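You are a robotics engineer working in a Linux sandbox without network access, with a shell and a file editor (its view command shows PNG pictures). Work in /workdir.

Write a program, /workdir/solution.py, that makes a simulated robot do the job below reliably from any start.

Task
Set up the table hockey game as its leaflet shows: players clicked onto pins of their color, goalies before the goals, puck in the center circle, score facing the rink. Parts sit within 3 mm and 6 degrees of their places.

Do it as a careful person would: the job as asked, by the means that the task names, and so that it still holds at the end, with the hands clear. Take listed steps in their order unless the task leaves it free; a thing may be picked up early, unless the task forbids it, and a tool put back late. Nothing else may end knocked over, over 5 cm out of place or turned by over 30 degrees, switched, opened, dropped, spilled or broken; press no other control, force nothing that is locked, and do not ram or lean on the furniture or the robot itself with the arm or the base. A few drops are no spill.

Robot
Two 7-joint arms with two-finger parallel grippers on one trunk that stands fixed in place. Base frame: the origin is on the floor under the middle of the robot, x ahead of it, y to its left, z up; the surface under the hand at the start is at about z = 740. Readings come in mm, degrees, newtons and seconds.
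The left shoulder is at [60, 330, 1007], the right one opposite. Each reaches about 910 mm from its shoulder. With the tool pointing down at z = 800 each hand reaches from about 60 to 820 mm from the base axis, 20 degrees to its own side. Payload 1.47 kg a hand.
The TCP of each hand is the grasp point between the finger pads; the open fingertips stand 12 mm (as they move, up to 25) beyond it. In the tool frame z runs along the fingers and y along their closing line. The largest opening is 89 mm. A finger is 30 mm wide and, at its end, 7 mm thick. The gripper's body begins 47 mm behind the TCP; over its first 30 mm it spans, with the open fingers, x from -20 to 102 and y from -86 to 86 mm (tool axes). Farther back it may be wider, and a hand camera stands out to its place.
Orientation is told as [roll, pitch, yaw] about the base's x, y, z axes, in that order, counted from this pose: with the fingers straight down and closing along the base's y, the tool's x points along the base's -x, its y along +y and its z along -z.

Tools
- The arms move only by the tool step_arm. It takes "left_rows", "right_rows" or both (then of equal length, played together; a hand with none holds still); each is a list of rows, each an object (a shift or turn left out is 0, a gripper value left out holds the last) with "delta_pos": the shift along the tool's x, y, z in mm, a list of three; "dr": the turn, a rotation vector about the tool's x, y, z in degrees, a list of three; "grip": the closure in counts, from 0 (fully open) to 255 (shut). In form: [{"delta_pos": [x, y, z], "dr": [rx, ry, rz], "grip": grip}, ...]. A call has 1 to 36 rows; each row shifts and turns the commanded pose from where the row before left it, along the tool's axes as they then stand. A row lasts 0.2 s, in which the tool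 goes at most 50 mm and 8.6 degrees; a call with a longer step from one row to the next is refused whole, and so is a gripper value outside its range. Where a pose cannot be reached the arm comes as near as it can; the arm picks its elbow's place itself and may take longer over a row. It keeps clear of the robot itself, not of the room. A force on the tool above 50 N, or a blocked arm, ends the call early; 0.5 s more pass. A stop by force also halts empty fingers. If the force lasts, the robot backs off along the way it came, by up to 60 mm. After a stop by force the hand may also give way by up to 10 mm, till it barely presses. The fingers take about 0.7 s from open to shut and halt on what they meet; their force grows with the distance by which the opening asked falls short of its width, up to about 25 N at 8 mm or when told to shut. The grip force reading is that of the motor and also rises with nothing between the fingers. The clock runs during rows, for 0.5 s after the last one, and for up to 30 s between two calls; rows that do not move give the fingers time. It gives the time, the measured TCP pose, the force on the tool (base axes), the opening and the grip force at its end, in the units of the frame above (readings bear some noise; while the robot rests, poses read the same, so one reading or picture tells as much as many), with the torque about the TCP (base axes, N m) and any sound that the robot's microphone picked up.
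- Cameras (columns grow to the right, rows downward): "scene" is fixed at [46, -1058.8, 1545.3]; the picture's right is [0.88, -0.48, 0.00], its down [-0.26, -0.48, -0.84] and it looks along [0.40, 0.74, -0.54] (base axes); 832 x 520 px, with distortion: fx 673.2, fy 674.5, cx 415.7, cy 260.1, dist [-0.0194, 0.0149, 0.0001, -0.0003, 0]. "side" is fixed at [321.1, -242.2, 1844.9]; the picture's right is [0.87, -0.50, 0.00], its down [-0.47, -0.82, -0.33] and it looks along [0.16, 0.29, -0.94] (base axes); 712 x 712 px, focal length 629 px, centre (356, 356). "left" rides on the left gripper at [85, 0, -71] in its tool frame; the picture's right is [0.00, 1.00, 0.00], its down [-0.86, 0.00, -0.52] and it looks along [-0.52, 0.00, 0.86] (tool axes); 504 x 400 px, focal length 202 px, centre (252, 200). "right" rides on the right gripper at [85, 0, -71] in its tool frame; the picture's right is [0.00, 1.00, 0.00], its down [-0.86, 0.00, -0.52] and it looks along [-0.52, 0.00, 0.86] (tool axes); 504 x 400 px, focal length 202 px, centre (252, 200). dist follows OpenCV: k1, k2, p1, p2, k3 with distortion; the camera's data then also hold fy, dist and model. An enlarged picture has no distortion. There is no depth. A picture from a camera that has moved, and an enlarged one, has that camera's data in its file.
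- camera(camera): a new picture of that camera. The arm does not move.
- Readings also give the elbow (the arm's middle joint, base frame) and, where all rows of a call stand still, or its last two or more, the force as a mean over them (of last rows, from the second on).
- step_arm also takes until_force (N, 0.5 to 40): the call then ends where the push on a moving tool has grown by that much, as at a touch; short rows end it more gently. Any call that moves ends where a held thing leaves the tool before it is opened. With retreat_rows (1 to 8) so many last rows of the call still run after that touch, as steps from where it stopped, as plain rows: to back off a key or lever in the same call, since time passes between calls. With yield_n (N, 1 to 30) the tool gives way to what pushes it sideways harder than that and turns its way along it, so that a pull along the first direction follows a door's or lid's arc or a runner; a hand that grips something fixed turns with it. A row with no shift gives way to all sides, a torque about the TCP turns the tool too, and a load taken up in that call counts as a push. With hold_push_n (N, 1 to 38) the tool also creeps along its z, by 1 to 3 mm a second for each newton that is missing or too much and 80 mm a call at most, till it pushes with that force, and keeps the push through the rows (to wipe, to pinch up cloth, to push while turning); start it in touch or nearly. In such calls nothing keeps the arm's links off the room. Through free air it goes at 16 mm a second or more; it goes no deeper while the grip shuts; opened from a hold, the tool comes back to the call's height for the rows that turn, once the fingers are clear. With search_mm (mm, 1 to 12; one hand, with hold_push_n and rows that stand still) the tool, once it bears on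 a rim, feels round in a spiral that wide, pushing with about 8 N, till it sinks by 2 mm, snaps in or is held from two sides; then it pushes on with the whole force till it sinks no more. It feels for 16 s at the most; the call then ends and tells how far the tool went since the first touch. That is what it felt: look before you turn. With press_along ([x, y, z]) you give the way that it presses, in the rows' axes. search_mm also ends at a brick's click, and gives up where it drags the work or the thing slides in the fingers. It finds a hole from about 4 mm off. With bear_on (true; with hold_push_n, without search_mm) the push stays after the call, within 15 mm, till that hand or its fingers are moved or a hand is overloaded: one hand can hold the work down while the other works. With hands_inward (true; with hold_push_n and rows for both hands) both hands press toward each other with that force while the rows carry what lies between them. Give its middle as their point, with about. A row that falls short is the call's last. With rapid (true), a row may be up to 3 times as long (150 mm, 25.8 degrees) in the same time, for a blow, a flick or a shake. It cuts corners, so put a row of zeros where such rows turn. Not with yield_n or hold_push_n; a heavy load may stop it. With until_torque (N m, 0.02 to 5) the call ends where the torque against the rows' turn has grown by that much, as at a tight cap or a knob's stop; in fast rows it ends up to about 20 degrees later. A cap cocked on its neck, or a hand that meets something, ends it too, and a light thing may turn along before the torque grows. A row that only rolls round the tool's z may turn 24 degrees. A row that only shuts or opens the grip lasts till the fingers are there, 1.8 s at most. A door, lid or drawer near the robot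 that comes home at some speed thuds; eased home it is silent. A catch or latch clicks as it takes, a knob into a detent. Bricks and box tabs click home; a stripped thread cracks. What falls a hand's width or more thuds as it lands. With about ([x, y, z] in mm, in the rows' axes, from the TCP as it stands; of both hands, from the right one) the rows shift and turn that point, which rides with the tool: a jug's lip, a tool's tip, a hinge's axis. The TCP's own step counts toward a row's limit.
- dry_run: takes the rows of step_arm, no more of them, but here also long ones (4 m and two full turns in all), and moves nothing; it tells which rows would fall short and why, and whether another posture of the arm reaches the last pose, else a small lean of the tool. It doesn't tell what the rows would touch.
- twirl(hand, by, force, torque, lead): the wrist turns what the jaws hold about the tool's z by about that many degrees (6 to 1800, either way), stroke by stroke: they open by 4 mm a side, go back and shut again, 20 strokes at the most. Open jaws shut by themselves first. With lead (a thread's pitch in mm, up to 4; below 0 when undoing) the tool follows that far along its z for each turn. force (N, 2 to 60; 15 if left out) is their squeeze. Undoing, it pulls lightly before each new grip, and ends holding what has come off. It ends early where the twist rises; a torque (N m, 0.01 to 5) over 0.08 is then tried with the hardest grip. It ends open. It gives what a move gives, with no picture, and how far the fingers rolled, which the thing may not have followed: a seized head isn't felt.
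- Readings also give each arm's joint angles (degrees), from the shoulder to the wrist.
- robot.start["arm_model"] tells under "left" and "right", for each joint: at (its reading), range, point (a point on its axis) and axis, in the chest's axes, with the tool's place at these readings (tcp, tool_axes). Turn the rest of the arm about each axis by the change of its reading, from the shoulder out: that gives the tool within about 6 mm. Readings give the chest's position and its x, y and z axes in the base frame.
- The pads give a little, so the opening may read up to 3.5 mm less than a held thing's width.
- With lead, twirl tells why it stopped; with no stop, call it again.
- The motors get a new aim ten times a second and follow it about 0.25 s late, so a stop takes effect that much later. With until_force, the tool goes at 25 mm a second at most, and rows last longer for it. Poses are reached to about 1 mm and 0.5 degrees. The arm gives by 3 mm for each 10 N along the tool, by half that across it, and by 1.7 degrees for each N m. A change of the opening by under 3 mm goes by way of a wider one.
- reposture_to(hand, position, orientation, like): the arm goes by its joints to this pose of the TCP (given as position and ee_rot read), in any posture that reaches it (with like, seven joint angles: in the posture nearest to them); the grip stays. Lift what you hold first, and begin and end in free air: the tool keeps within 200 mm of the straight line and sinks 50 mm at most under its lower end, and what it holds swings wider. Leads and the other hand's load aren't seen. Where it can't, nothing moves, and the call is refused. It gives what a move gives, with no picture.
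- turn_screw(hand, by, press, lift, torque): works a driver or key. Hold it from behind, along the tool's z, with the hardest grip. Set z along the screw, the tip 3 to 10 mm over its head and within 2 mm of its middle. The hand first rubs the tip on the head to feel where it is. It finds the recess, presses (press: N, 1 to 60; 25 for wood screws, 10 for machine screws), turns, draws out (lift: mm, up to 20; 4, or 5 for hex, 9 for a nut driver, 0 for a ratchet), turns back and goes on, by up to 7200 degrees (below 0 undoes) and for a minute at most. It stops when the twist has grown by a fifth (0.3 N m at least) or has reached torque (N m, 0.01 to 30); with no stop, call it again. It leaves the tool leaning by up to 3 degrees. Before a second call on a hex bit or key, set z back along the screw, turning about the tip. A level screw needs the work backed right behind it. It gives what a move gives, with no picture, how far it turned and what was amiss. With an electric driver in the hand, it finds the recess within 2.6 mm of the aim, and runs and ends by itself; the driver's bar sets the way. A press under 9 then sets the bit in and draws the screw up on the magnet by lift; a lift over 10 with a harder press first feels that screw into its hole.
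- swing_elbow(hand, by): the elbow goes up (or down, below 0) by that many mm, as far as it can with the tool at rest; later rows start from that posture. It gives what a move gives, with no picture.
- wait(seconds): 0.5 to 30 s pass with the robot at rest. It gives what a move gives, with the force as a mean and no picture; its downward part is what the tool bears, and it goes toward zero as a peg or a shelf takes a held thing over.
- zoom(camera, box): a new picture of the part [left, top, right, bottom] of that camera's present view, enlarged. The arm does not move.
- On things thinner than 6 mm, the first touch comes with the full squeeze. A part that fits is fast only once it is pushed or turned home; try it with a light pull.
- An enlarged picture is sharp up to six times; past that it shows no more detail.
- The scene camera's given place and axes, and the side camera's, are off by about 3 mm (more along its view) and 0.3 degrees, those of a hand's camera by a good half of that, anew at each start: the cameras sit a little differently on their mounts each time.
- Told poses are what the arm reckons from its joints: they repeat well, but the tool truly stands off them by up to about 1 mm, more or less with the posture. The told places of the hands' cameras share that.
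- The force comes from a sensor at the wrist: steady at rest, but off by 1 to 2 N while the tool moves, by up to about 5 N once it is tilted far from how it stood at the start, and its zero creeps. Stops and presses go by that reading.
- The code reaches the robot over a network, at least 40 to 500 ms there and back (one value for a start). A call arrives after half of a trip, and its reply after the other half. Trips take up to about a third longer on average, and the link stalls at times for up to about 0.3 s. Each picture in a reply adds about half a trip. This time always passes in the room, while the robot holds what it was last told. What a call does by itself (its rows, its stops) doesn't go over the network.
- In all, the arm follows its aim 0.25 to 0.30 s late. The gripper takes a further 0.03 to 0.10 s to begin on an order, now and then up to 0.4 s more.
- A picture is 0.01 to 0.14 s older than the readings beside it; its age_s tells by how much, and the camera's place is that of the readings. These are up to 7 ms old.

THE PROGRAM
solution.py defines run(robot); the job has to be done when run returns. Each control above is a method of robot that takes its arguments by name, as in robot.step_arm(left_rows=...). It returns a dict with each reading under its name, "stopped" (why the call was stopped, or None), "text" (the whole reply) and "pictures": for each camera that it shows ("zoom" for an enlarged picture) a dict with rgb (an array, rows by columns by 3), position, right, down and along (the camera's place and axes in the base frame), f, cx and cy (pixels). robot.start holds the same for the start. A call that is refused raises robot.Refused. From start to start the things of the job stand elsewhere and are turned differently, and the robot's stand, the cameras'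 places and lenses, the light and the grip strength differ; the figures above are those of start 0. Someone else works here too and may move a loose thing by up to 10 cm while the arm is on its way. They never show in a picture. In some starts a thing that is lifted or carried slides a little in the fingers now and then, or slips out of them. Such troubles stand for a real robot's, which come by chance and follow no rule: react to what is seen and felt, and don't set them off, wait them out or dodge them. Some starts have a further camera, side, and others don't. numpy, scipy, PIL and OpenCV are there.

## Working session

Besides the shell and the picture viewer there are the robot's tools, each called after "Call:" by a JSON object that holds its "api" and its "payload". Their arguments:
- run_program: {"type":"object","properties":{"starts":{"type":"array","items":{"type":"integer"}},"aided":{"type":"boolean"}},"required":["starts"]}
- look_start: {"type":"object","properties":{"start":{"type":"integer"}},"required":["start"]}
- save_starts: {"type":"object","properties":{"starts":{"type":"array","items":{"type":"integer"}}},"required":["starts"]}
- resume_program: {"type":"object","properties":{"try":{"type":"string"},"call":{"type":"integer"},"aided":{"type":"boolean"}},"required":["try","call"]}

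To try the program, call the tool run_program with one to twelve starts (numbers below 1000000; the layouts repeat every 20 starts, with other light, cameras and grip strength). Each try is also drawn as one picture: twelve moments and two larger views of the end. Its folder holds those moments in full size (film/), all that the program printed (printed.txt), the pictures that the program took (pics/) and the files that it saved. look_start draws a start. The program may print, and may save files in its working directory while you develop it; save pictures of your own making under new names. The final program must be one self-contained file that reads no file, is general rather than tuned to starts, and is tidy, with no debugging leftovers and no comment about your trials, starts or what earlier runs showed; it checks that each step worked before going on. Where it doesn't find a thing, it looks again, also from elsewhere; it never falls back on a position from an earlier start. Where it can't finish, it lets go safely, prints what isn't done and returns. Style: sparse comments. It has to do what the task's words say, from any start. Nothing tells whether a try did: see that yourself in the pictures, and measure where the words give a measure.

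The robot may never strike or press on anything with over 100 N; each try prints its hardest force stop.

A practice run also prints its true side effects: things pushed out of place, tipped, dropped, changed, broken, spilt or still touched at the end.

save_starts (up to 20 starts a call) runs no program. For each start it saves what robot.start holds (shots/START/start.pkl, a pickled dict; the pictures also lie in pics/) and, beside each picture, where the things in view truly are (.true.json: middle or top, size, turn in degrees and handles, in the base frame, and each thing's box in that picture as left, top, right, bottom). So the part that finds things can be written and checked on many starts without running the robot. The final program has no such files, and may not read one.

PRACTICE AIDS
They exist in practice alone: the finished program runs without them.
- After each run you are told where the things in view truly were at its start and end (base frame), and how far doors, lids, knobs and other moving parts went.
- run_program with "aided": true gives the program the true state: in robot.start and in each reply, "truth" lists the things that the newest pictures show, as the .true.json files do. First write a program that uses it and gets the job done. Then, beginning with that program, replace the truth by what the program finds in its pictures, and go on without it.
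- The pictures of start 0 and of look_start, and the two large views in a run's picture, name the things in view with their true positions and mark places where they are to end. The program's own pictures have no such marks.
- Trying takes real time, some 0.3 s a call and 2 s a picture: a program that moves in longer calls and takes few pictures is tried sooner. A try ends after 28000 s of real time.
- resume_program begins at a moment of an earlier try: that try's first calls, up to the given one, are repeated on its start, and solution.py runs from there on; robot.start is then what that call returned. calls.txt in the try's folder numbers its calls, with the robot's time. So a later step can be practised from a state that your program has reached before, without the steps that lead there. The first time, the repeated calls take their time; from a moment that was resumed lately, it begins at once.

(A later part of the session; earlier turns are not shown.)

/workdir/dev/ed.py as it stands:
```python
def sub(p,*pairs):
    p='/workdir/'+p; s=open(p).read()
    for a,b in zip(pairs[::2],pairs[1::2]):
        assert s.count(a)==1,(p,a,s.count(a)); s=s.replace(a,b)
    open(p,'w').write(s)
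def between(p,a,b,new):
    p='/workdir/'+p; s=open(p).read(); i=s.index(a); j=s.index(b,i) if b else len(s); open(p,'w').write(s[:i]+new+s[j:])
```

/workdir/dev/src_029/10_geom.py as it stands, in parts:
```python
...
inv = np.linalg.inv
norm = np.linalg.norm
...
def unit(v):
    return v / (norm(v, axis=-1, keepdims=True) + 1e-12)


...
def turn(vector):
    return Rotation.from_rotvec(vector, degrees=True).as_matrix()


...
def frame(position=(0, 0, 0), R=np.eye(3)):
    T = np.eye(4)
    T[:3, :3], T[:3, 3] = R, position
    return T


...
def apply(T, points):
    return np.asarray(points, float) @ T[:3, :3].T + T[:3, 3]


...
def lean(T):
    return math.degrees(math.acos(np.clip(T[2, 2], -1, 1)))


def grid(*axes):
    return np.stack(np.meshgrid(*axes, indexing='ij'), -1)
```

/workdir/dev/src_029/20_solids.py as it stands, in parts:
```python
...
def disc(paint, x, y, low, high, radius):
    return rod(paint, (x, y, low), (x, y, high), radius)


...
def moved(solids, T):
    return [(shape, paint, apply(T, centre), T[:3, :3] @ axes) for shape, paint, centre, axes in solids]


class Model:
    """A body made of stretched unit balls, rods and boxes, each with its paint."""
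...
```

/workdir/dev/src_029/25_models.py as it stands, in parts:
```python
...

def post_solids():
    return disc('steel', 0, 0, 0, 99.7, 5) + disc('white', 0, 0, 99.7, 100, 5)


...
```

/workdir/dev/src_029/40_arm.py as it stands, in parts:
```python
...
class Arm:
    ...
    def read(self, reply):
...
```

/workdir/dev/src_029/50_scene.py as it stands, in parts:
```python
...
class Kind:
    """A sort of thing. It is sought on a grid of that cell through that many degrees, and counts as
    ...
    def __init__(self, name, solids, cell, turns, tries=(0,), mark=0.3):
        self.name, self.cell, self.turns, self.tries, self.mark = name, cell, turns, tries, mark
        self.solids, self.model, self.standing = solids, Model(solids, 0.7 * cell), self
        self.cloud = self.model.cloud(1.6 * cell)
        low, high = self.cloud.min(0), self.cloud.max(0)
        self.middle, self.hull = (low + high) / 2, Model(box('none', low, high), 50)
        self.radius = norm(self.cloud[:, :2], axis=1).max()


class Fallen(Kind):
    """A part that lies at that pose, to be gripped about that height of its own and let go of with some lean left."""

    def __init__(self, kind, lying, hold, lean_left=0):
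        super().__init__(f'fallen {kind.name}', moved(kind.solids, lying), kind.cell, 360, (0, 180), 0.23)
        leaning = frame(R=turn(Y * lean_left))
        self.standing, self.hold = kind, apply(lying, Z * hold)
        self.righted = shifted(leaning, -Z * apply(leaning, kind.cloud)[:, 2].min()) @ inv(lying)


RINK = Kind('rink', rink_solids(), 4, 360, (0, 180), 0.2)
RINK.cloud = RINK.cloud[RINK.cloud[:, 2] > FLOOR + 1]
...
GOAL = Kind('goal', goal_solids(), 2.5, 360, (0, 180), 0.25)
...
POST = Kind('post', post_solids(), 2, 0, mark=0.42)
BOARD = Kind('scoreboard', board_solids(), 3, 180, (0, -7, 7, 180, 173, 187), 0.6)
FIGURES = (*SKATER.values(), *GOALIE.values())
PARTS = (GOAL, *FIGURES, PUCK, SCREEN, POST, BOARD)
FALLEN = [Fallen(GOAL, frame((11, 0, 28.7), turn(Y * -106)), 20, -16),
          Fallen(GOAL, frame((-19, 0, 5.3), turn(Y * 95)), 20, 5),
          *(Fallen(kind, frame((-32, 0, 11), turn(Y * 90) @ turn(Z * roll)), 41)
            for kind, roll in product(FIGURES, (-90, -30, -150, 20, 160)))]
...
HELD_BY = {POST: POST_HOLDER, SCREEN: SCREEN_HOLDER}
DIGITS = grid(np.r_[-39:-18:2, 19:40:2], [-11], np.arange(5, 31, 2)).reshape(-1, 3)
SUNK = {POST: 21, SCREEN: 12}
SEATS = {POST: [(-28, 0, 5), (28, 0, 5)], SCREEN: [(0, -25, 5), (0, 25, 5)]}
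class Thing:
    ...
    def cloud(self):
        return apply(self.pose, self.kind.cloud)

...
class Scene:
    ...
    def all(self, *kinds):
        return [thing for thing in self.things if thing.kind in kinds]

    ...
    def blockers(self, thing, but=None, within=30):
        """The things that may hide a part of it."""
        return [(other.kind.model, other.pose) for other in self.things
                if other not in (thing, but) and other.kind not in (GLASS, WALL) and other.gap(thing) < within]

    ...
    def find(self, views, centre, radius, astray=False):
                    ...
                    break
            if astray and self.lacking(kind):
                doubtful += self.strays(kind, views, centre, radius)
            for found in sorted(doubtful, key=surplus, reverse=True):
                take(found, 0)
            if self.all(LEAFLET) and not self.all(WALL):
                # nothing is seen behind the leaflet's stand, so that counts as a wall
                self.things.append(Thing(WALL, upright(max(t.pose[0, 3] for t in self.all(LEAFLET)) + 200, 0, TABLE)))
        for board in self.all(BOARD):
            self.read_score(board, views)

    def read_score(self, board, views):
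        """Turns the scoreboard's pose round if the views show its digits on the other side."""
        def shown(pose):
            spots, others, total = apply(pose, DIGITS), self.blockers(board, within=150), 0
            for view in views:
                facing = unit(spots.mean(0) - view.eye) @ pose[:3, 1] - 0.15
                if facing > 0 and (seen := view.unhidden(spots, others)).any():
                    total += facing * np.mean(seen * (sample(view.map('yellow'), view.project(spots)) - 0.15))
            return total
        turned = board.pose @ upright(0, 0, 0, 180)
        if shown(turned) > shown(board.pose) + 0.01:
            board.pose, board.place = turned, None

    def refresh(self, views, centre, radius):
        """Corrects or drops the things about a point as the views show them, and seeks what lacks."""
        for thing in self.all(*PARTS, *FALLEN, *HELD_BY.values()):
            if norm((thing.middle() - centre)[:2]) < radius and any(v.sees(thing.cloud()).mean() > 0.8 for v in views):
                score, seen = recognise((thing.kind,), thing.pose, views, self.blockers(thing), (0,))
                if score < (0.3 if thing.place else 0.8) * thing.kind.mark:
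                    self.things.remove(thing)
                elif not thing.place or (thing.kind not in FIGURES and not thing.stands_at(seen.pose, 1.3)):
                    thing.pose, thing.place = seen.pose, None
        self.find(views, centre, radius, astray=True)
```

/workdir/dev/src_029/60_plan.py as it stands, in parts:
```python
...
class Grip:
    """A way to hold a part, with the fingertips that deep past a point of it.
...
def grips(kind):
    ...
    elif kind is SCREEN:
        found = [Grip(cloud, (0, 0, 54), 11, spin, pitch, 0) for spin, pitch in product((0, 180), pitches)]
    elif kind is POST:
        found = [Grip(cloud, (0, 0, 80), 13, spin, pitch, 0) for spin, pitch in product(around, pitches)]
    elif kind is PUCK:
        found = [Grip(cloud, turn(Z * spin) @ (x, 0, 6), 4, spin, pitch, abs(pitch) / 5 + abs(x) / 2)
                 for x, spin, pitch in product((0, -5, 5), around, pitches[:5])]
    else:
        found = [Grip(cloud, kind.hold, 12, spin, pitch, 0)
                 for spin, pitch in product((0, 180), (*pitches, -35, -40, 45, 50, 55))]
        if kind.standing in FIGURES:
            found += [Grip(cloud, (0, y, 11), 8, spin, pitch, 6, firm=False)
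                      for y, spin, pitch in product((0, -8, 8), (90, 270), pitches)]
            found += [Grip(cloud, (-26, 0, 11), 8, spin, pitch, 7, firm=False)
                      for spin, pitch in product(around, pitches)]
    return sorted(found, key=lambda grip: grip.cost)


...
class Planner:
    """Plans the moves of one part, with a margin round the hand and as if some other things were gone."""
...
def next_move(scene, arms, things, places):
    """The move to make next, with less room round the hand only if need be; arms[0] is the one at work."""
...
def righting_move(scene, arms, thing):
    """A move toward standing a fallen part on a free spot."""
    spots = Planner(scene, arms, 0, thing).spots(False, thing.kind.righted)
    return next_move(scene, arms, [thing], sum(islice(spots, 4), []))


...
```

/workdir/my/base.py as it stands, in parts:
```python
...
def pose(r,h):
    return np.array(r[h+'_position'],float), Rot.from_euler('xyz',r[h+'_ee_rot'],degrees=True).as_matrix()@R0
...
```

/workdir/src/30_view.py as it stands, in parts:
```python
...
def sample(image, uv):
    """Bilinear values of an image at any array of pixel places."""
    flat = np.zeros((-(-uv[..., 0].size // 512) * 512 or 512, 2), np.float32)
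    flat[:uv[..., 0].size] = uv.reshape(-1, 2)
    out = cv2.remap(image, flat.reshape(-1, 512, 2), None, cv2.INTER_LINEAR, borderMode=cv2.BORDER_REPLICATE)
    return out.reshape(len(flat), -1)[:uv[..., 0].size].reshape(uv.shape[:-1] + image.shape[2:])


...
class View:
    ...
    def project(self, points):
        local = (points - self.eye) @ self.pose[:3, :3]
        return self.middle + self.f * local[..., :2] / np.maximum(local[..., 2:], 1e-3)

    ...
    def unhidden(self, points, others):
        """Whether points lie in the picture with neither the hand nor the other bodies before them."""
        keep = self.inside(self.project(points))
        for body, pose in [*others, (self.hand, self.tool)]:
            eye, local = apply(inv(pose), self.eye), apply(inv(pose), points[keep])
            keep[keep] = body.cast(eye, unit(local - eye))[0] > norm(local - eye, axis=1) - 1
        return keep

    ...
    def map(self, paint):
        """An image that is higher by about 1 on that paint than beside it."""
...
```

Call:
{"api": "resume_program", "payload": {"try": "031_start117", "call": 362, "aided": true}}

```text
start 117: the program ran to its end; ended at 1034 s after 108 calls; force stops 0; side effects: th post0 is still touched; picture: runs/032_start117/film.png
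truly, at the start (base frame, mm): toy goal middle [328.0, 375.0, 759.0], turned -75.0 degrees; end screen middle [631.0, 300.0, 778.0], turned -90.0 degrees; scoreboard post middle [593.0, -369.0, 795.0], turned -91.0 degrees; toy goal middle [720.0, -300.0, 759.0], turned 14.0 degrees; end screen middle [581.0, 300.0, 778.0], turned -90.0 degrees; scoreboard post middle [595.0, -313.0, 795.0], turned -91.0 degrees; toy scoreboard middle [500.0, -409.0, 763.0], turned 80.0 degrees; toy puck middle [719.0, 297.0, 745.0], turned 48.0 degrees; purple toy goalie middle [286.0, 161.0, 772.0], turned -158.0 degrees; purple toy skater middle [328.0, 247.0, 772.0], turned -127.0 degrees; purple toy skater middle [517.0, 309.0, 772.0], turned 42.0 degrees; purple toy skater middle [428.0, 372.0, 772.0], turned 128.0 degrees; purple toy skater middle [435.0, 295.0, 772.0], turned 164.0 degrees; purple toy skater middle [390.0, 242.0, 772.0], turned -33.0 degrees; orange toy goalie middle [743.0, -372.0, 772.0], turned -98.0 degrees; orange toy skater middle [308.0, -218.0, 772.0], turned -53.0 degrees
truly, at the end (base frame, mm): toy goal middle [470.0, -187.0, 775.0], turned 90.0 degrees; end screen middle [468.0, 181.0, 799.0], turned 0.0 degrees; scoreboard post middle [586.0, 19.0, 846.0], turned 90.0 degrees; toy goal middle [469.0, 147.0, 775.0], turned -90.0 degrees; end screen middle [470.0, -222.0, 799.0], turned -180.0 degrees; scoreboard post middle [594.0, -313.0, 795.0], turned -92.0 degrees; toy scoreboard middle [500.0, -409.0, 763.0], turned 80.0 degrees; toy puck middle [469.0, -21.0, 761.0], turned 77.0 degrees; purple toy goalie middle [465.0, 104.0, 788.0], turned -90.0 degrees; purple toy skater middle [523.0, 70.0, 788.0], turned -90.0 degrees; purple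 toy skater middle [540.0, -56.0, 788.0], turned -90.0 degrees; purple toy skater middle [407.0, 69.0, 788.0], turned -90.0 degrees; purple toy skater middle [392.0, -57.0, 788.0], turned -90.0 degrees; purple toy skater middle [465.0, 21.0, 788.0], turned -90.0 degrees; orange toy goalie middle [466.0, -148.0, 788.0], turned -90.0 degrees; orange toy skater middle [408.0, -114.0, 788.0], turned -91.0 degrees
5 -0.3] idth: 9.6
right_finger_force: 27.4
right_joint angles: [-3.8, 53.7, 60.6, 77.4, -47.1, 76.0, -32.0]
right_elbow: [313.9, -300.9, 1160.0]
right joints allow a turn about the tool's z of: [230.0, -150.0]
chest position: [0.1, 0.1, 1007.1]
chest axes: [[1.0, 0.0, 0.0], [0.0, 1.0, 0.0], [0.0, 0.0, 1.0]]
foot [584.6  14.8 796.2] axis [-0.3  2.9]
(0, 0) off [ 0.3 -0.2] h -20.1 F [ 0.  -0.5  1.3] d [0.  0.6] foot moved [-0.4  0.3] lean in hand 2.3
(1, 0) off [ 0.5 -0.1] h -20.2 F [-1.2 -0.2  1.2] d [-1.5  0.2] foot moved [-0.1 -0.5] lean in hand 2.0
(-1, 0) off [0.2 0.3] h -20.0 F [0.8 0.2 0.3] d [-0.1 -0.1] foot moved [ 0.2 -0.2] lean in hand 2.0
(2, 0) off [-0.3 -0. ] h  -0.0 F [-0.1  0.   0.2] d [0.8 0.8] foot moved [ 0.3 -0.7] lean in hand 3.1
(-2, 0) off [ 0.3 -1. ] h -20.2 F [0.2 0.5 1.3] d [0.6 0.9] foot moved [0.3 0.6] lean in hand 3.3
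(3, 0) off [-0.6 -0.3] h  -1.9 F [-1.2  0.2  1.4] d [-0.2  0.9] foot moved [-0.6 -0.5] lean in hand 2.8
(-3, 0) off [-0.3  0.3] h  -0.0 F [ 0.3 -0.6  0.7] d [0.5 0.6] foot moved [0.3 0.4] lean in hand 2.8
(0, 1) off [ 0.  -0.1] h -20.0 F [-0.2  0.2  1.1] d [-0.1  0.4] foot moved [-0.4 -0.9] lean in hand 3.1
(0, -1) off [-0.5 -0.8] h -19.9 F [-0.4  1.   1. ] d [0.3 0.7] foot moved [0.4 1.4] lean in hand 1.8
(0, 2) off [-0.3  0.3] h -19.9 F [-0.1 -0.7  0.7] d [ 0.6 -0.3] foot moved [-0.  -1.9] lean in hand 3.4
(0, -2) off [ 0.2 -0.3] h  -0.1 F [-0.4  0.4  0.5] d [0.4 0.6] foot moved [-0.4 -1.8] lean in hand 4.6
(0, 3) off [-0.8 -0.1] h  -0.0 F [-0.2 -0.2  0.9] d [0.3 0.5] foot moved [0.5 3.9] lean in hand 2.5
(0, -3) off [ 0.  -0.4] h  -0.1 F [-0.5  0.2  0.4] d [0.  0.6] foot moved [-0.4 -4.8] lean in hand 6.1
(0, 4) off [ 0.2 -0.4] h  -0.2 F [ 0.1 -0.3  0.9] d [-0.1  0.8] foot moved [-0.1  2.3] lean in hand 5.2
(0, -4) off [ 0.  -0.3] h  -0.2 F [0.  0.  0.5] d [-0.1  0.7] foot moved [ 0.2 -4.5] lean in hand 8.0
(0, 6) off [-0.6  0.1] h  -0.2 F [-0.1  0.   0.6] d [0.9 0.7] foot moved [ 0.  -0.7] lean in hand 8.3
(0, -6) off [ 0.  -0.4] h  -0.4 F [0.2 0.2 0.7] d [0.  0.3] foot moved [-0.1 -1.1] lean in hand 10.1
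(2, 2) off [-0.1 -0. ] h  -0.1 F [0.  0.2 0. ] d [0.  0.4] foot moved [ 0.1 -1.3] lean in hand 10.6
(-2, -2) off [ 0.6 -0.7] h  -0.3 F [-0.6  0.1  0.6] d [-0.3  0.9] foot moved [ 0.  -0.1] lean in hand 11.4
(3, -3) off [ 0.4 -0.3] h  -0.3 F [ 0.  -0.2  0.7] d [0.3 0.4] foot moved [-0.  -1.3] lean in hand 12.4
(0, 0) off [-0.1  0.1] h -20.3 F [-0.3  0.1  1. ] d [0.3 0.1] foot moved [-0.4 -0.1] lean in hand 12.2
```

```bash
cd /workdir; python3 - <<'EOF'
exec(open('/workdir/dev/ed.py').read())
sub('src/25_models.py',
"""def post_solids():
    return disc('steel', 0, 0, 0, 99.7, 5) + disc('white', 0, 0, 99.7, 100, 5)
""","""def post_solids(paint='steel'):
    return disc(paint, 0, 0, 0, 99.7, 5) + disc('white', 0, 0, 99.7, 100, 5)
""")
sub('src/50_scene.py',
"""        self.solids, self.model, self.standing = solids, Model(solids, 0.7 * cell), self
""","""        self.solids, self.model = solids, Model(solids, 0.7 * cell)
        self.standing, self.lying = self, frame()
""")
between('src/50_scene.py','class Fallen(Kind):',"RINK = Kind(",'''class Fallen(Kind):
    """A part that lies turned so. It is gripped about one of the holds, and tipped about y till that end is up."""

    def __init__(self, kind, lying, holds, mark=0.23):
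        super().__init__(f'fallen {kind.name}', moved(kind.solids, lying), kind.cell, 360, (0, 180), mark)
        self.standing, self.lying, self.holds = kind, lying, holds
        self.rests = [self.resting(turn(Y * -90 * np.sign(x))) for x, _, _ in holds]


''')
sub('src/50_scene.py',
"""        self.radius = norm(self.cloud[:, :2], axis=1).max()
""","""        self.radius = norm(self.cloud[:, :2], axis=1).max()

    def resting(self, R):
        \"\"\"Its pose when it is turned so and rests on the floor, centred over the origin.\"\"\"
        return frame(-np.r_[R[:2] @ self.middle, (self.cloud @ R[2]).min()], R)
""")
between('src/50_scene.py','FALLEN = [','DOUBT = ','''FALLEN = [Fallen(GOAL, frame((11, 0, 28.7), turn(Y * -106)), [(-8.2, 0, 23.2)]),
          Fallen(GOAL, frame((-19, 0, 5.3), turn(Y * 95)), [(0.9, 0, 3.6)]),
          *(Fallen(kind, frame((-32, 0, 11), turn(Y * 90) @ turn(Z * roll)), [(9, 0, 11)])
            for kind, roll in product(FIGURES, (-90, -30, -150, 20, 160))),
          Fallen(POST, POST.resting(turn(Y * 90)), [(25, 0, 5), (-25, 0, 5)], POST.mark),
          *(Fallen(BOARD, BOARD.resting(turn(over)), [(27, 0, z), (-27, 0, z)], BOARD.mark)
            for over, z in ((X * 90, 16), (X * -90, 16), (Y * 180, 33))),
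          *(Fallen(BOARD, BOARD.resting(turn(Y * 90) @ turn(Z * yaw)), [(10, 0, 87)], BOARD.mark) for yaw in (0, 180))]
BOARD_FORMS = [kind for kind in (BOARD, *FALLEN) if kind.standing is BOARD]
''')
sub('src/50_scene.py',
"""DIGITS = grid(np.r_[-39:-18:2, 19:40:2], [-11], np.arange(5, 31, 2)).reshape(-1, 3)
""","""LETTERING = {'yellow': grid(np.r_[-39:-18:2, 19:40:2], [-11], np.arange(5, 31, 2)).reshape(-1, 3),
             'purple': grid(np.arange(-47, -10, 2), [-11], np.arange(32, 41, 2)).reshape(-1, 3)}
""",
"""        for board in self.all(BOARD):
            self.read_score(board, views)
""","""        for board in self.all(*BOARD_FORMS):
            self.read_score(board, views)
""",
"""        for thing in self.all(*PARTS, *FALLEN, *HELD_BY.values()):
            if norm(""","""        covered = self.all(POST) if any(board.place for board in self.all(BOARD)) else []
        for thing in self.all(*PARTS, *FALLEN, *HELD_BY.values()):
            if thing in covered:
                continue
            if norm(""")
between('src/50_scene.py','    def read_score(','    def refresh(','''    def read_score(self, board, views):
        """Turns the scoreboard's pose round or over if the views show its lettering better that way."""
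        def shown(pose):
            total = 0
            for (paint, spots), view in product(LETTERING.items(), views):
                spots = apply(pose, spots)
                facing = unit(spots.mean(0) - view.eye) @ pose[:3, 1] - 0.15
                if facing > 0 and (seen := view.unhidden(spots, others)).any():
                    total += facing * np.mean(seen * (sample(view.map(paint), view.project(spots)) - 0.15))
            return total
        others, now = self.blockers(board, within=150), board.pose @ board.kind.lying
        poses = [now @ frame(BOARD.middle, turn(180 * axis)) @ frame(-BOARD.middle) for axis in (0 * X, X, Y, Z)]
        best = max(poses, key=lambda pose: shown(pose) - 0.01 * (pose is not poses[0]) - 0.03 * (lean(pose) > 135))
        if best is not poses[0]:
            board.kind = max(BOARD_FORMS, key=lambda form: form.lying[2, :3] @ best[2, :3])
            board.pose, board.place = best @ inv(board.kind.lying), None

''')
sub('src/60_plan.py',
"""        found = [Grip(cloud, kind.hold, 12, spin, pitch, 0)
                 for spin, pitch in product((0, 180), (*pitches, -35, -40, 45, 50, 55))]
""","""        found = [Grip(cloud, hold, 12, spin, pitch, 0)
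                 for hold, spin, pitch in product(kind.holds, (0, 180), (*pitches, -35, -40, 45, 50, 55))]
""",
"""    spots = Planner(scene, arms, 0, thing).spots(False, thing.kind.righted)
    return next_move(scene, arms, [thing], sum(islice(spots, 4), []))
""","""    planner = Planner(scene, arms, 0, thing)
    places = [place for rest in thing.kind.rests for stops in islice(planner.spots(False, rest), 4) for place in stops]
    return next_move(scene, arms, [thing], places)
""")
EOF
python3 - <<'EOF'
exec(open('/workdir/dev/lib.py').read())
for f in FALLEN[-6:]+FALLEN[:3]: print(f.name,f.cloud.min(0),f.cloud.max(0),'up',f.lying[2,:3],'->',[(r@f.lying)[2,:3].round(1).tolist() for r in f.rests])
EOF
```

```text
fallen post [-50.  -5.   0.] [50.  5. 10.] up [-1.  0.  0.] -> [[0.0, 0.0, 1.0], [-0.0, 0.0, -1.0]]
fallen scoreboard [-60. -23.  -0.] [60.  23.  22.1] up [0. 1. 0.] -> [[1.0, 0.0, 0.0], [-1.0, 0.0, 0.0]]
fallen scoreboard [-60. -23.   0.] [60.  23.  22.1] up [ 0. -1.  0.] -> [[1.0, -0.0, 0.0], [-1.0, -0.0, 0.0]]
fallen scoreboard [-60.   -11.05   0.  ] [60.   11.05 46.  ] up [-0.  0. -1.] -> [[-1.0, 0.0, -0.0], [1.0, 0.0, -0.0]]
fallen scoreboard [-23.   -11.05   0.  ] [ 23.    11.05 120.  ] up [-1.  0.  0.] -> [[0.0, 0.0, 1.0]]
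fallen scoreboard [-23.   -11.05   0.  ] [ 23.    11.05 120.  ] up [1. 0. 0.] -> [[0.0, 0.0, 1.0]]
fallen goal [-25.72 -34.46  -0.  ] [18.99 34.46 32.99] up [ 0.96  0.   -0.28] -> [[0.3, 0.0, 1.0]]
fallen goal [-19.39 -34.46  -0.48] [19.05 34.46 34.19] up [-1.    0.   -0.09] -> [[-0.1, 0.0, 1.0]]
fallen purple skater [-32.   -16.49   0.4 ] [32.37 13.5  27.89] up [-0. -1.  0.] -> [[0.0, 0.0, 1.0]]
```

```bash
cd /workdir; ls; wc -l src/*.py; cat src/70_job.py
```

```text
dev
my
pics
runs
shots
solution.py
src
start0
   82 src/10_geom.py
  129 src/20_solids.py
   86 src/25_models.py
  257 src/30_view.py
  165 src/40_arm.py
  218 src/50_scene.py
  267 src/60_plan.py
  388 src/70_job.py
 1592 total


# ---------------------------------------------------------------- the job

# x and y from the rink's centre and the tool's yaw, for the left hand; the right one's are mirrored
CALIBRATION = [(-30, 70, 260, 90), (-40, 60, 140, 260), (-20, 40, 120, 180), (-40, 70, 140, 90)]
SURVEY = [(-90, 40, 90), (90, 100, 90), (-90, 190, 90), (120, 250, 90), (-90, 340, 90), (120, 400, 90),
          (60, 500, 90), (150, 400, 260), (-70, 400, 260)]
EMPTY = 2.5  # shut fingers that are closer than this hold nothing
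ELBOWS = 23.8  # the opening at which both elbows of a figure lie flat on the pads, and so set it square
SAG = 20  # room kept under a carried part, which may slide down in the fingers
HOVER = SAG + 6
STIR = [X, Y - X, -X - Y, X - Y, X + Y, -X]
SKIRT = Model(disc('none', 0, 0, 0, 3, 15), 50)  # keeps a figure's base from being taken for the mark under it

# for parts that go into a hole: a spot on its rim, the forces for touching that and for going in, the offsets to try
Hole = namedtuple('Hole', 'beside touch push tries')
SLOT_TRIES = [*product(1.2 * np.arange(-4, 5), [0]), *product(1.2 * np.arange(-2.5, 3), (1, -1))]
HOLES = {SCREEN: Hole((0, 5, 0), 7, 2.5, sorted(SLOT_TRIES, key=lambda spot: math.hypot(spot[0], 4 * spot[1]))),
         POST: Hole((12, 0, 0), 3, 9, sorted(product(1.8 * np.arange(-2, 3), repeat=2), key=norm)[:13])}
# how far a part may lie off its pose in the fingers: across, along the closing line, down, and the turns about these
PLAY = {SCREEN: (2, 0.2, 0.1, 0.1, 0.1, 0.2), POST: (1, 0.3, 0.4, 0.3, 0.5, 0),
        **dict.fromkeys(FIGURES, (2, 1.5, 0.4, 2, 3, 8)), **dict.fromkeys(FALLEN, (0,) * 6)}


class Setback(Exception):
    """Something did not go as planned; the things about a point have to be looked at anew."""

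    def __init__(self, why, point):
        super().__init__(why)
        self.point = point


def calibrate(rink, views, camera):
    """Fits the rink's pose together with the camera's mount; the white ice gives the colour cast."""
    def misses(x):
        camera.mount = x[6:]
        for view in views:
            view.align()
        T = nudged(rink, x[:6])
        return np.concatenate([((v.project(apply(T, p)) - uv) * n).sum(1) for v, (p, uv, n, _) in seen])
    ice = apply(rink, grid(np.arange(-170, 171, 10), np.arange(-85, 86, 10), [FLOOR]).reshape(-1, 3))
    camera.tint = np.median(np.concatenate([sample(np.dstack(v.chroma()), v.project(ice[v.sees(ice)]))
                                            for v in views]), 0)
    x, prior = np.zeros(12), np.r_[9, 9, 0.3, 0.01, 0.01, 2, 1.5, 1.5, 4, 0.2, 0.2, 0.2]
    for reach in (7, 4, 2, 1.2, 1):
        seen = [(v, e) for v in views if (e := v.edges(RINK.model, nudged(rink, x[:6]), reach))]
        x = solve(misses, 0.2 * np.concatenate([e[3] for _, e in seen]), x, prior, 0.6 * reach)
        misses(x)
    return nudged(rink, x[:6])


class Job:
    def __init__(self, robot):
        self.arms = [Arm(robot, side) for side in ('right', 'left')]
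        self.scene = None
        self.steps = []

    # ------------------------------------------------------------ getting about

    def travel(self, arm, goal, opening=None):
        if arm is not self.arms[0]:
            self.park()
            self.arms.reverse()
        solids = hand_solids(max(opening or 0, arm.opening))
        if arm.load:
            cloud = arm.load.kind.cloud
            solids += moved(box('none', cloud.min(0) - Z * SAG, cloud.max(0)), arm.held)
        return arm.move(*Room(self.scene, arm.load).route(arm, goal, Model(solids, 50)), opening=opening)

    def park(self):
        arm = self.arms[0]
        self.travel(arm, arm.home)
        if abs(arm.joints[2]) > 15:
            arm.repose(arm.home)

    def rise(self, arm, by, speed=120, **options):
        """Goes straight up as far as the reach allows, and then inward."""
        return arm.move(arm.at_height(arm.aim, arm.aim[2, 3] + min(by, 45)), arm.at_height(arm.aim, arm.aim[2, 3] + by),
                        speed=speed, **options)

    # ------------------------------------------------------------ looking

    def find_rink(self):
        arm, views = self.arms[0], []
        for x, y in ((450, -200), (450, 0), (350, 150), (600, -400)):
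            arm.move(tool_pose((x, y, HIGH), -90))
            views.append(arm.zoom((0, 0, 504, 400)))
            for guess in seek(RINK.model, TABLE, views, (500, 0), 350, 360, 5)[:1] if len(views) > 1 else ():
                score, rink = recognise((RINK,), guess, views)
                if score > RINK.mark:
                    return rink.pose

    def overview(self, arm, x, y, yaw):
        arm.move(arm.at_height(arm.aim, HIGH), arm.at_height(tool_pose((x, y, HIGH), yaw), HIGH))
        return [arm.zoom((0, 0, 252, 200)), arm.zoom((252, 0, 504, 200))]

    def survey(self, arm, shift=0):
        x0, y0 = self.scene.rink.pose[:2, 3]
        self.travel(arm, arm.at_height(tool_pose((x0, y0, HIGH), 90 * arm.sign), HIGH), 89)
        return [view for x, y, yaw in SURVEY
                for view in self.overview(arm, x0 + x + shift, y0 + (y - shift) * arm.sign, yaw * arm.sign)]

    def begin(self):
        for arm in self.arms:
            arm.move(arm.at_height(arm.aim, 1080), tool_pose((300, 400 * arm.sign, 1080), 90 * arm.sign), opening=89)
            arm.repose(arm.home)
        rink = self.find_rink()
        if rink is None:
            return False
        self.scene, views = Scene(rink), []
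        for arm in list(self.arms):
            close = []
            for x, y, z, yaw in CALIBRATION:
                pose = tool_pose(rink[:3, 3] + (x, y * arm.sign, z), yaw * arm.sign)
                self.travel(arm, arm.at_height(pose, pose[2, 3]))
                close.append(arm.look([arm.pose[:3, 3] + 30 * arm.pose[:3, 0] - Z * (z - FLOOR)], most=1.4))
            rink = self.scene.rink.pose = calibrate(rink, close, arm.camera)
            views += self.survey(arm)
        self.scene.find(views, rink[:3, 3], 510)
        self.steps = leaflet_steps(rink)
        return True

    def look_about(self, point):
        """Brings the things about a point up to date."""
        arm = min(self.arms, key=lambda a: norm(a.shoulder - point) - 150 * (a is self.arms[0]))
        x, y = np.clip(point[0], FRONT + 100, 900), point[1]
        self.travel(arm, arm.at_height(tool_pose((x, y, HIGH), 90 * arm.sign), HIGH), 89)
        views = [view for dx, dy, yaw in ((-70, 10, 90), (70, 70, 90), (0, -40, 260))
                 for view in self.overview(arm, x + dx, y + dy * arm.sign, yaw * arm.sign)]
        self.follow_rink(views)
        self.scene.refresh(views, point, 160)

    def follow_rink(self, views):
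        """Finds out whether the rink has been pushed aside."""
        old = self.scene.rink.pose
        _, guess = match(RINK.model, [old @ upright(0, 0, 0, yaw) for yaw in (0, -3, 3)], views, 28, 4)
        near, far = (fit(RINK.model, T, views, (4, 4, 0.1, 0, 0, 2), (6, 3, 1)) for T in (old, guess))
        pose, share = far if far[1] > near[1] + 0.05 else near
        if share > 0.15 and norm(offset(pose, old)) > 4:
            self.shift_rink(pose)

    def shift_rink(self, pose):
        change = pose @ inv(self.scene.rink.pose)
        for item in [self.scene.rink, *(thing for thing in self.scene.things if thing.place), *sum(self.steps, [])]:
            item.pose = change @ item.pose

    def search(self, shift):
        self.scene.refresh([view for arm in list(self.arms) for view in self.survey(arm, shift)],
                           self.scene.rink.pose[:3, 3], 560)

    def confirm(self, move):
        """Looks at the part from close by; tells whether the plan still holds."""
        arm, thing = move.arm, move.thing
        tool = thing.pose @ move.grip.entry
        if arm.drift() > 30:
            self.park()
        if not self.travel(arm, arm.at_height(tool, tool[2, 3] + 70), move.openings[0]):
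            raise Setback(f'the arm did not get to the {thing.kind.name}', thing.middle())
        view = arm.look(thing.cloud(), 15)
        turns = (0,) if thing.kind is BOARD else None  # the score does not show from above
        score, seen = recognise((thing.kind,), thing.pose, [view], self.scene.blockers(thing), turns)
        if score < 0.65 * thing.kind.mark:
            self.scene.things.remove(thing)
            raise Setback(f'the {thing.kind.name} is not where it was', thing.middle())
        change, thing.pose = offset(seen.pose, thing.pose), seen.pose
        return norm(change[:3]) < 3 and norm(change[3:]) < 8

    def measure_load(self, arm, view):
        """The pose of the part in the hand, and the share of its outline that shows there."""
        kind, pose = arm.load.kind, view.tool @ arm.held
        pivot = tool_pose(view.tool[:3, 3], heading(view.tool[:3, 1]) - 90)
        prior = PLAY.get(kind, (2, 0.3, 0.4, 0.3, 3, 0.5 * bool(kind.turns)))
        if kind in FIGURES and abs(arm.opening - ELBOWS) < 1:
            askew = wrap(2 * (heading(view.tool[:3, 1]) - heading(pose[:3, 0]))) / 2
            pose, prior = pose @ upright(0, 0, 0, askew), (*prior[:5], 0.1)
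        others = self.scene.blockers(Thing(kind, pose), arm.load)
        return fit(kind.model, pose, [view], prior, others=others, pivot=pivot)

    def measure_rink(self, view, point, part):
        """How the rink about a point is displaced in a view; half of that is taken as its true shift."""
        old = self.scene.rink.pose
        others = [(t.kind.model, t.pose) for t in self.scene.things + [part] if t.place or t is part]
        others += [(SKIRT, t.pose) for t in self.scene.all(*FIGURES) if t.place]
        seen, _ = fit(RINK.model, old, [view], (2, 2, 0.4, 0, 0, 0.2), (3.5, 1.5, 0.8), others, frame(point))
        self.shift_rink(nudged(old, offset(seen, old) * (0.5, 0.5, 0, 0, 0, 0.5)))
        return seen @ inv(old)

    # ------------------------------------------------------------ handling

    def take(self, move):
        arm, thing, grip = move.arm, move.thing, move.grip
        tool = thing.pose @ grip.entry
        arm.move(shifted(tool, 45 * unit(Z - tool[2, 1] * tool[:3, 1])), speed=120, opening=move.openings[0])
        if arm.move(tool, speed=25, until_force=4):
            arm.grip(0)
            if arm.opening > EMPTY and (-7.5 < arm.opening - grip.width < 5 or thing.kind in FALLEN):
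                squared = arm.opening < (grip.width + grip.span) / 2
                arm.load, arm.held, thing.place = thing, inv(grip.pose if squared else grip.entry), None
                return self.check_hold(arm, self.rise(arm, 45, 60))
            arm.grip(move.openings[0])
        self.rise(arm, 70)
        raise Setback(f'the {thing.kind.name} could not be gripped', thing.middle())

    def check_hold(self, arm, moved):
        """Passes on whether a move with a part went through, unless the part is gone."""
        if not moved:
            arm.grip(0)
        if arm.opening < EMPTY:
            thing, arm.load = arm.load, None
            self.scene.things.remove(thing)
            raise Setback(f'the {thing.kind.name} slipped out', arm.pose[:3, 3])
        return moved

    def seat(self, arm, place, tool):
        """Lowers the part till it sits; tells whether it does."""
        def push(force, aside=0):
            height = arm.press(tool[2, 3] - 16, force, aside=aside)
            return 0 if arm.clicked else height - tool[2, 3]
        arm.clicked, rim = False, place.depth
        arm.move(shifted(tool, Z * (rim + HOVER)), speed=40)
        unloaded = arm.force
        short = push(12 if rim else 3)
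        if short > rim + 2.5:
            arm.note_slide(short - rim)
            return False
        if not rim:
            return short > -8
        if short > rim - 2.5:
            short = push(12)
        if short > rim - 2.5:
            arm.play([{}] * 4, hold_push_n=15, search_mm=4, press_along=(-arm.aim[2, :3]).tolist())
            short = arm.pose[2, 3] - tool[2, 3]
        if place.kind not in FIGURES:
            return -8 < (push(18) if 2.5 < short < rim - 2.5 else short) < rim - 2.5
        if not arm.clicked and short < rim - 2.5:
            push(18, np.clip(0.2 * (arm.force - unloaded), -1.5, 1.5) * (1, 1, 0))
        if not arm.clicked and short < rim - 2.5:
            stir = [{'delta_pos': (0.8 * np.array(step) @ arm.aim[:3, :3]).tolist()} for step in STIR]
            arm.play(stir, hold_push_n=14, press_along=(-arm.aim[2, :3]).tolist())
        return arm.clicked

    def level(self, arm, place, target):
        """Presses the part on to the rim beside its hole, which tells its height and sets a screen level."""
        hole, over = HOLES[place.kind], shifted(target, Z * place.depth)
        tool = shifted(over, place.pose[:3, :3] @ hole.beside) @ inv(arm.held)
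        arm.move(shifted(tool, Z * HOVER), speed=40)
        arm.note_slide(arm.press(tool[2, 3] - 16, hole.touch, 12) - tool[2, 3])
        return arm.move(shifted(arm.aim, Z * 8), shifted(over, Z * 16) @ inv(arm.held), speed=60)

    def slot_in(self, arm, place, tool):
        """Feels for the hole with single touches, as dragging the part would turn it in the fingers."""
        hole, bottom, rim = HOLES[place.kind], tool[2, 3], tool[2, 3] + place.depth
        for spot in hole.tries:
            arm.move(shifted(tool, place.pose[:3, :2] @ spot + Z * (place.depth + 4)), speed=20, until_force=3)
            last, height = rim, arm.press(bottom - 6, hole.push, 2 * hole.push)
            while bottom + 2 < height < last - 3:
                last, height = height, arm.press(bottom - 6, 1.2 * hole.push, 5)
            if height < bottom + 2:
                return height > bottom - 5
            if height > rim + 2.5:
                break
            arm.move(shifted(arm.aim, Z * (rim + 4 - height)), speed=20)
        return False

    def put(self, move):
        """Brings the part to a place and lets go of it there; tells whether it could."""
        arm, thing, place, kind = move.arm, move.thing, move.place, move.thing.kind
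        target, turned = move.target, inv(place.pose) @ move.target
        for _ in range(4):
            if not self.check_hold(arm, self.travel(arm, shifted(target, Z * (place.depth + HOVER)) @ inv(arm.held))):
                break
            if kind in HOLES:
                self.check_hold(arm, self.level(arm, place, target))
            view = arm.look(np.r_[apply(arm.pose @ arm.held, kind.cloud), [target[:3, 3]]], 25, 2.2)
            pose, share = self.measure_load(arm, view)
            if place.final:
                if share < 0.15:
                    break
                target = place.pose @ turned
                target = self.measure_rink(view, target[:3, 3], Thing(kind, pose)) @ target
            lower = self.slot_in if kind in HOLES else self.seat
            if self.check_hold(arm, lower(arm, place, target @ inv(pose) @ view.tool)):
                arm.grip(move.openings[1])
                arm.load, thing.pose = None, place.pose @ turned
                self.rise(arm, 70)
                return True
            arm.move(shifted(arm.aim, Z * (place.depth + 10)), speed=60)
        arm.failures.append(target @ inv(arm.held))
        return False

    def verify(self, move):
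        """Looks whether the part stands where it was put."""
        arm, thing, kind = move.arm, move.thing, move.thing.kind
        if kind in FALLEN:
            self.scene.things.remove(thing)
            return self.look_about(thing.middle())
        view = arm.look(thing.cloud(), 20)
        pose, share = fit(kind.model, thing.pose, [view], (3, 3, 0.3, 0.3, 0.3, 6 * bool(kind.turns)),
                          others=self.scene.blockers(thing))
        if share < 0.25:
            raise Setback(f'the {kind.name} does not stand where it was put', thing.middle())
        if move.place.final and (arm.clicked or kind not in FIGURES):
            if thing.stands_at(inv(self.measure_rink(view, pose[:3, 3], thing)) @ pose):
                thing.place = move.place
                return
        thing.pose = pose

    def let_go(self, arm):
        """Lowers the part on to whatever is under it and leaves it there."""
        arm.press(TABLE, 3)
        arm.grip(arm.opening + 10)
        self.scene.things.remove(arm.load)
        arm.load = None
        self.rise(arm, 70)

    def carry_out(self, move):
        arm = move.arm
        self.take(move)
        for way in chain([move], Planner(self.scene, self.arms, 1, move.thing).ways_out(arm)):
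            if self.put(way):
                self.verify(way)
                if way is move:
                    return
                raise Setback(f'the {move.thing.kind.name} did not go into its place', move.target[:3, 3])
        self.let_go(arm)
        raise Setback(f'the {move.thing.kind.name} had to be left', arm.pose[:3, 3])

    # ------------------------------------------------------------ the steps

    def open_places(self, step):
        return [place for place in step if all(thing.place is not place for thing in self.scene.things)]

    def work_on(self, step):
        """Fills the places of one step of the leaflet; tells whether that worked."""
        searches = [-40, 40]
        for _ in range(10 + 3 * len(step)):
            places = self.open_places(step)
            if not places:
                return True
            things = [thing for thing in self.scene.all(*{place.kind for place in places}) if not thing.place]
            lost = searches and self.scene.lacking(*(place.kind for place in places))
            move = next_move(self.scene, self.arms, things, places) if things and not lost else NO_MOVE
            for thing in self.scene.all(*FALLEN):
                move = move if move.arm else righting_move(self.scene, self.arms, thing)
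            if move.arm:
                self.attempt(move)
            elif searches:
                self.search(searches.pop())
            else:
                break
        return False

    def attempt(self, move):
        try:
            if self.confirm(move):
                self.carry_out(move)
        except Setback as setback:
            print(f'Looking again: {setback}.')
            move.arm.failures.append(move.thing.pose @ move.grip.entry)
            self.look_about(setback.point)

    def finish(self):
        """Goes through the steps till a last look over the rink finds all in place."""
        for _ in range(3):
            if not all(map(self.work_on, self.steps)):
                return
            for end in (self.arms[0].sign, self.arms[1].sign):
                self.look_about(apply(self.scene.rink.pose, (-90 * end, 20, 0)))
            if not any(map(self.open_places, self.steps)):
                return


def run(robot):
    job = Job(robot)
    try:
        if job.begin():
            job.finish()
            job.park()
    except robot.Refused as refusal:
        print(f'A call was refused: {refusal}')
        if job.arms[0].load:
            job.let_go(job.arms[0])
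    left = [place.kind.name for step in job.steps for place in job.open_places(step)]
    if not job.steps:
        print('Not done: nothing is set up, as the rink was not located.')
    else:
        print('Not done: ' + ', '.join(left) if left else 'The game is set up.')
```

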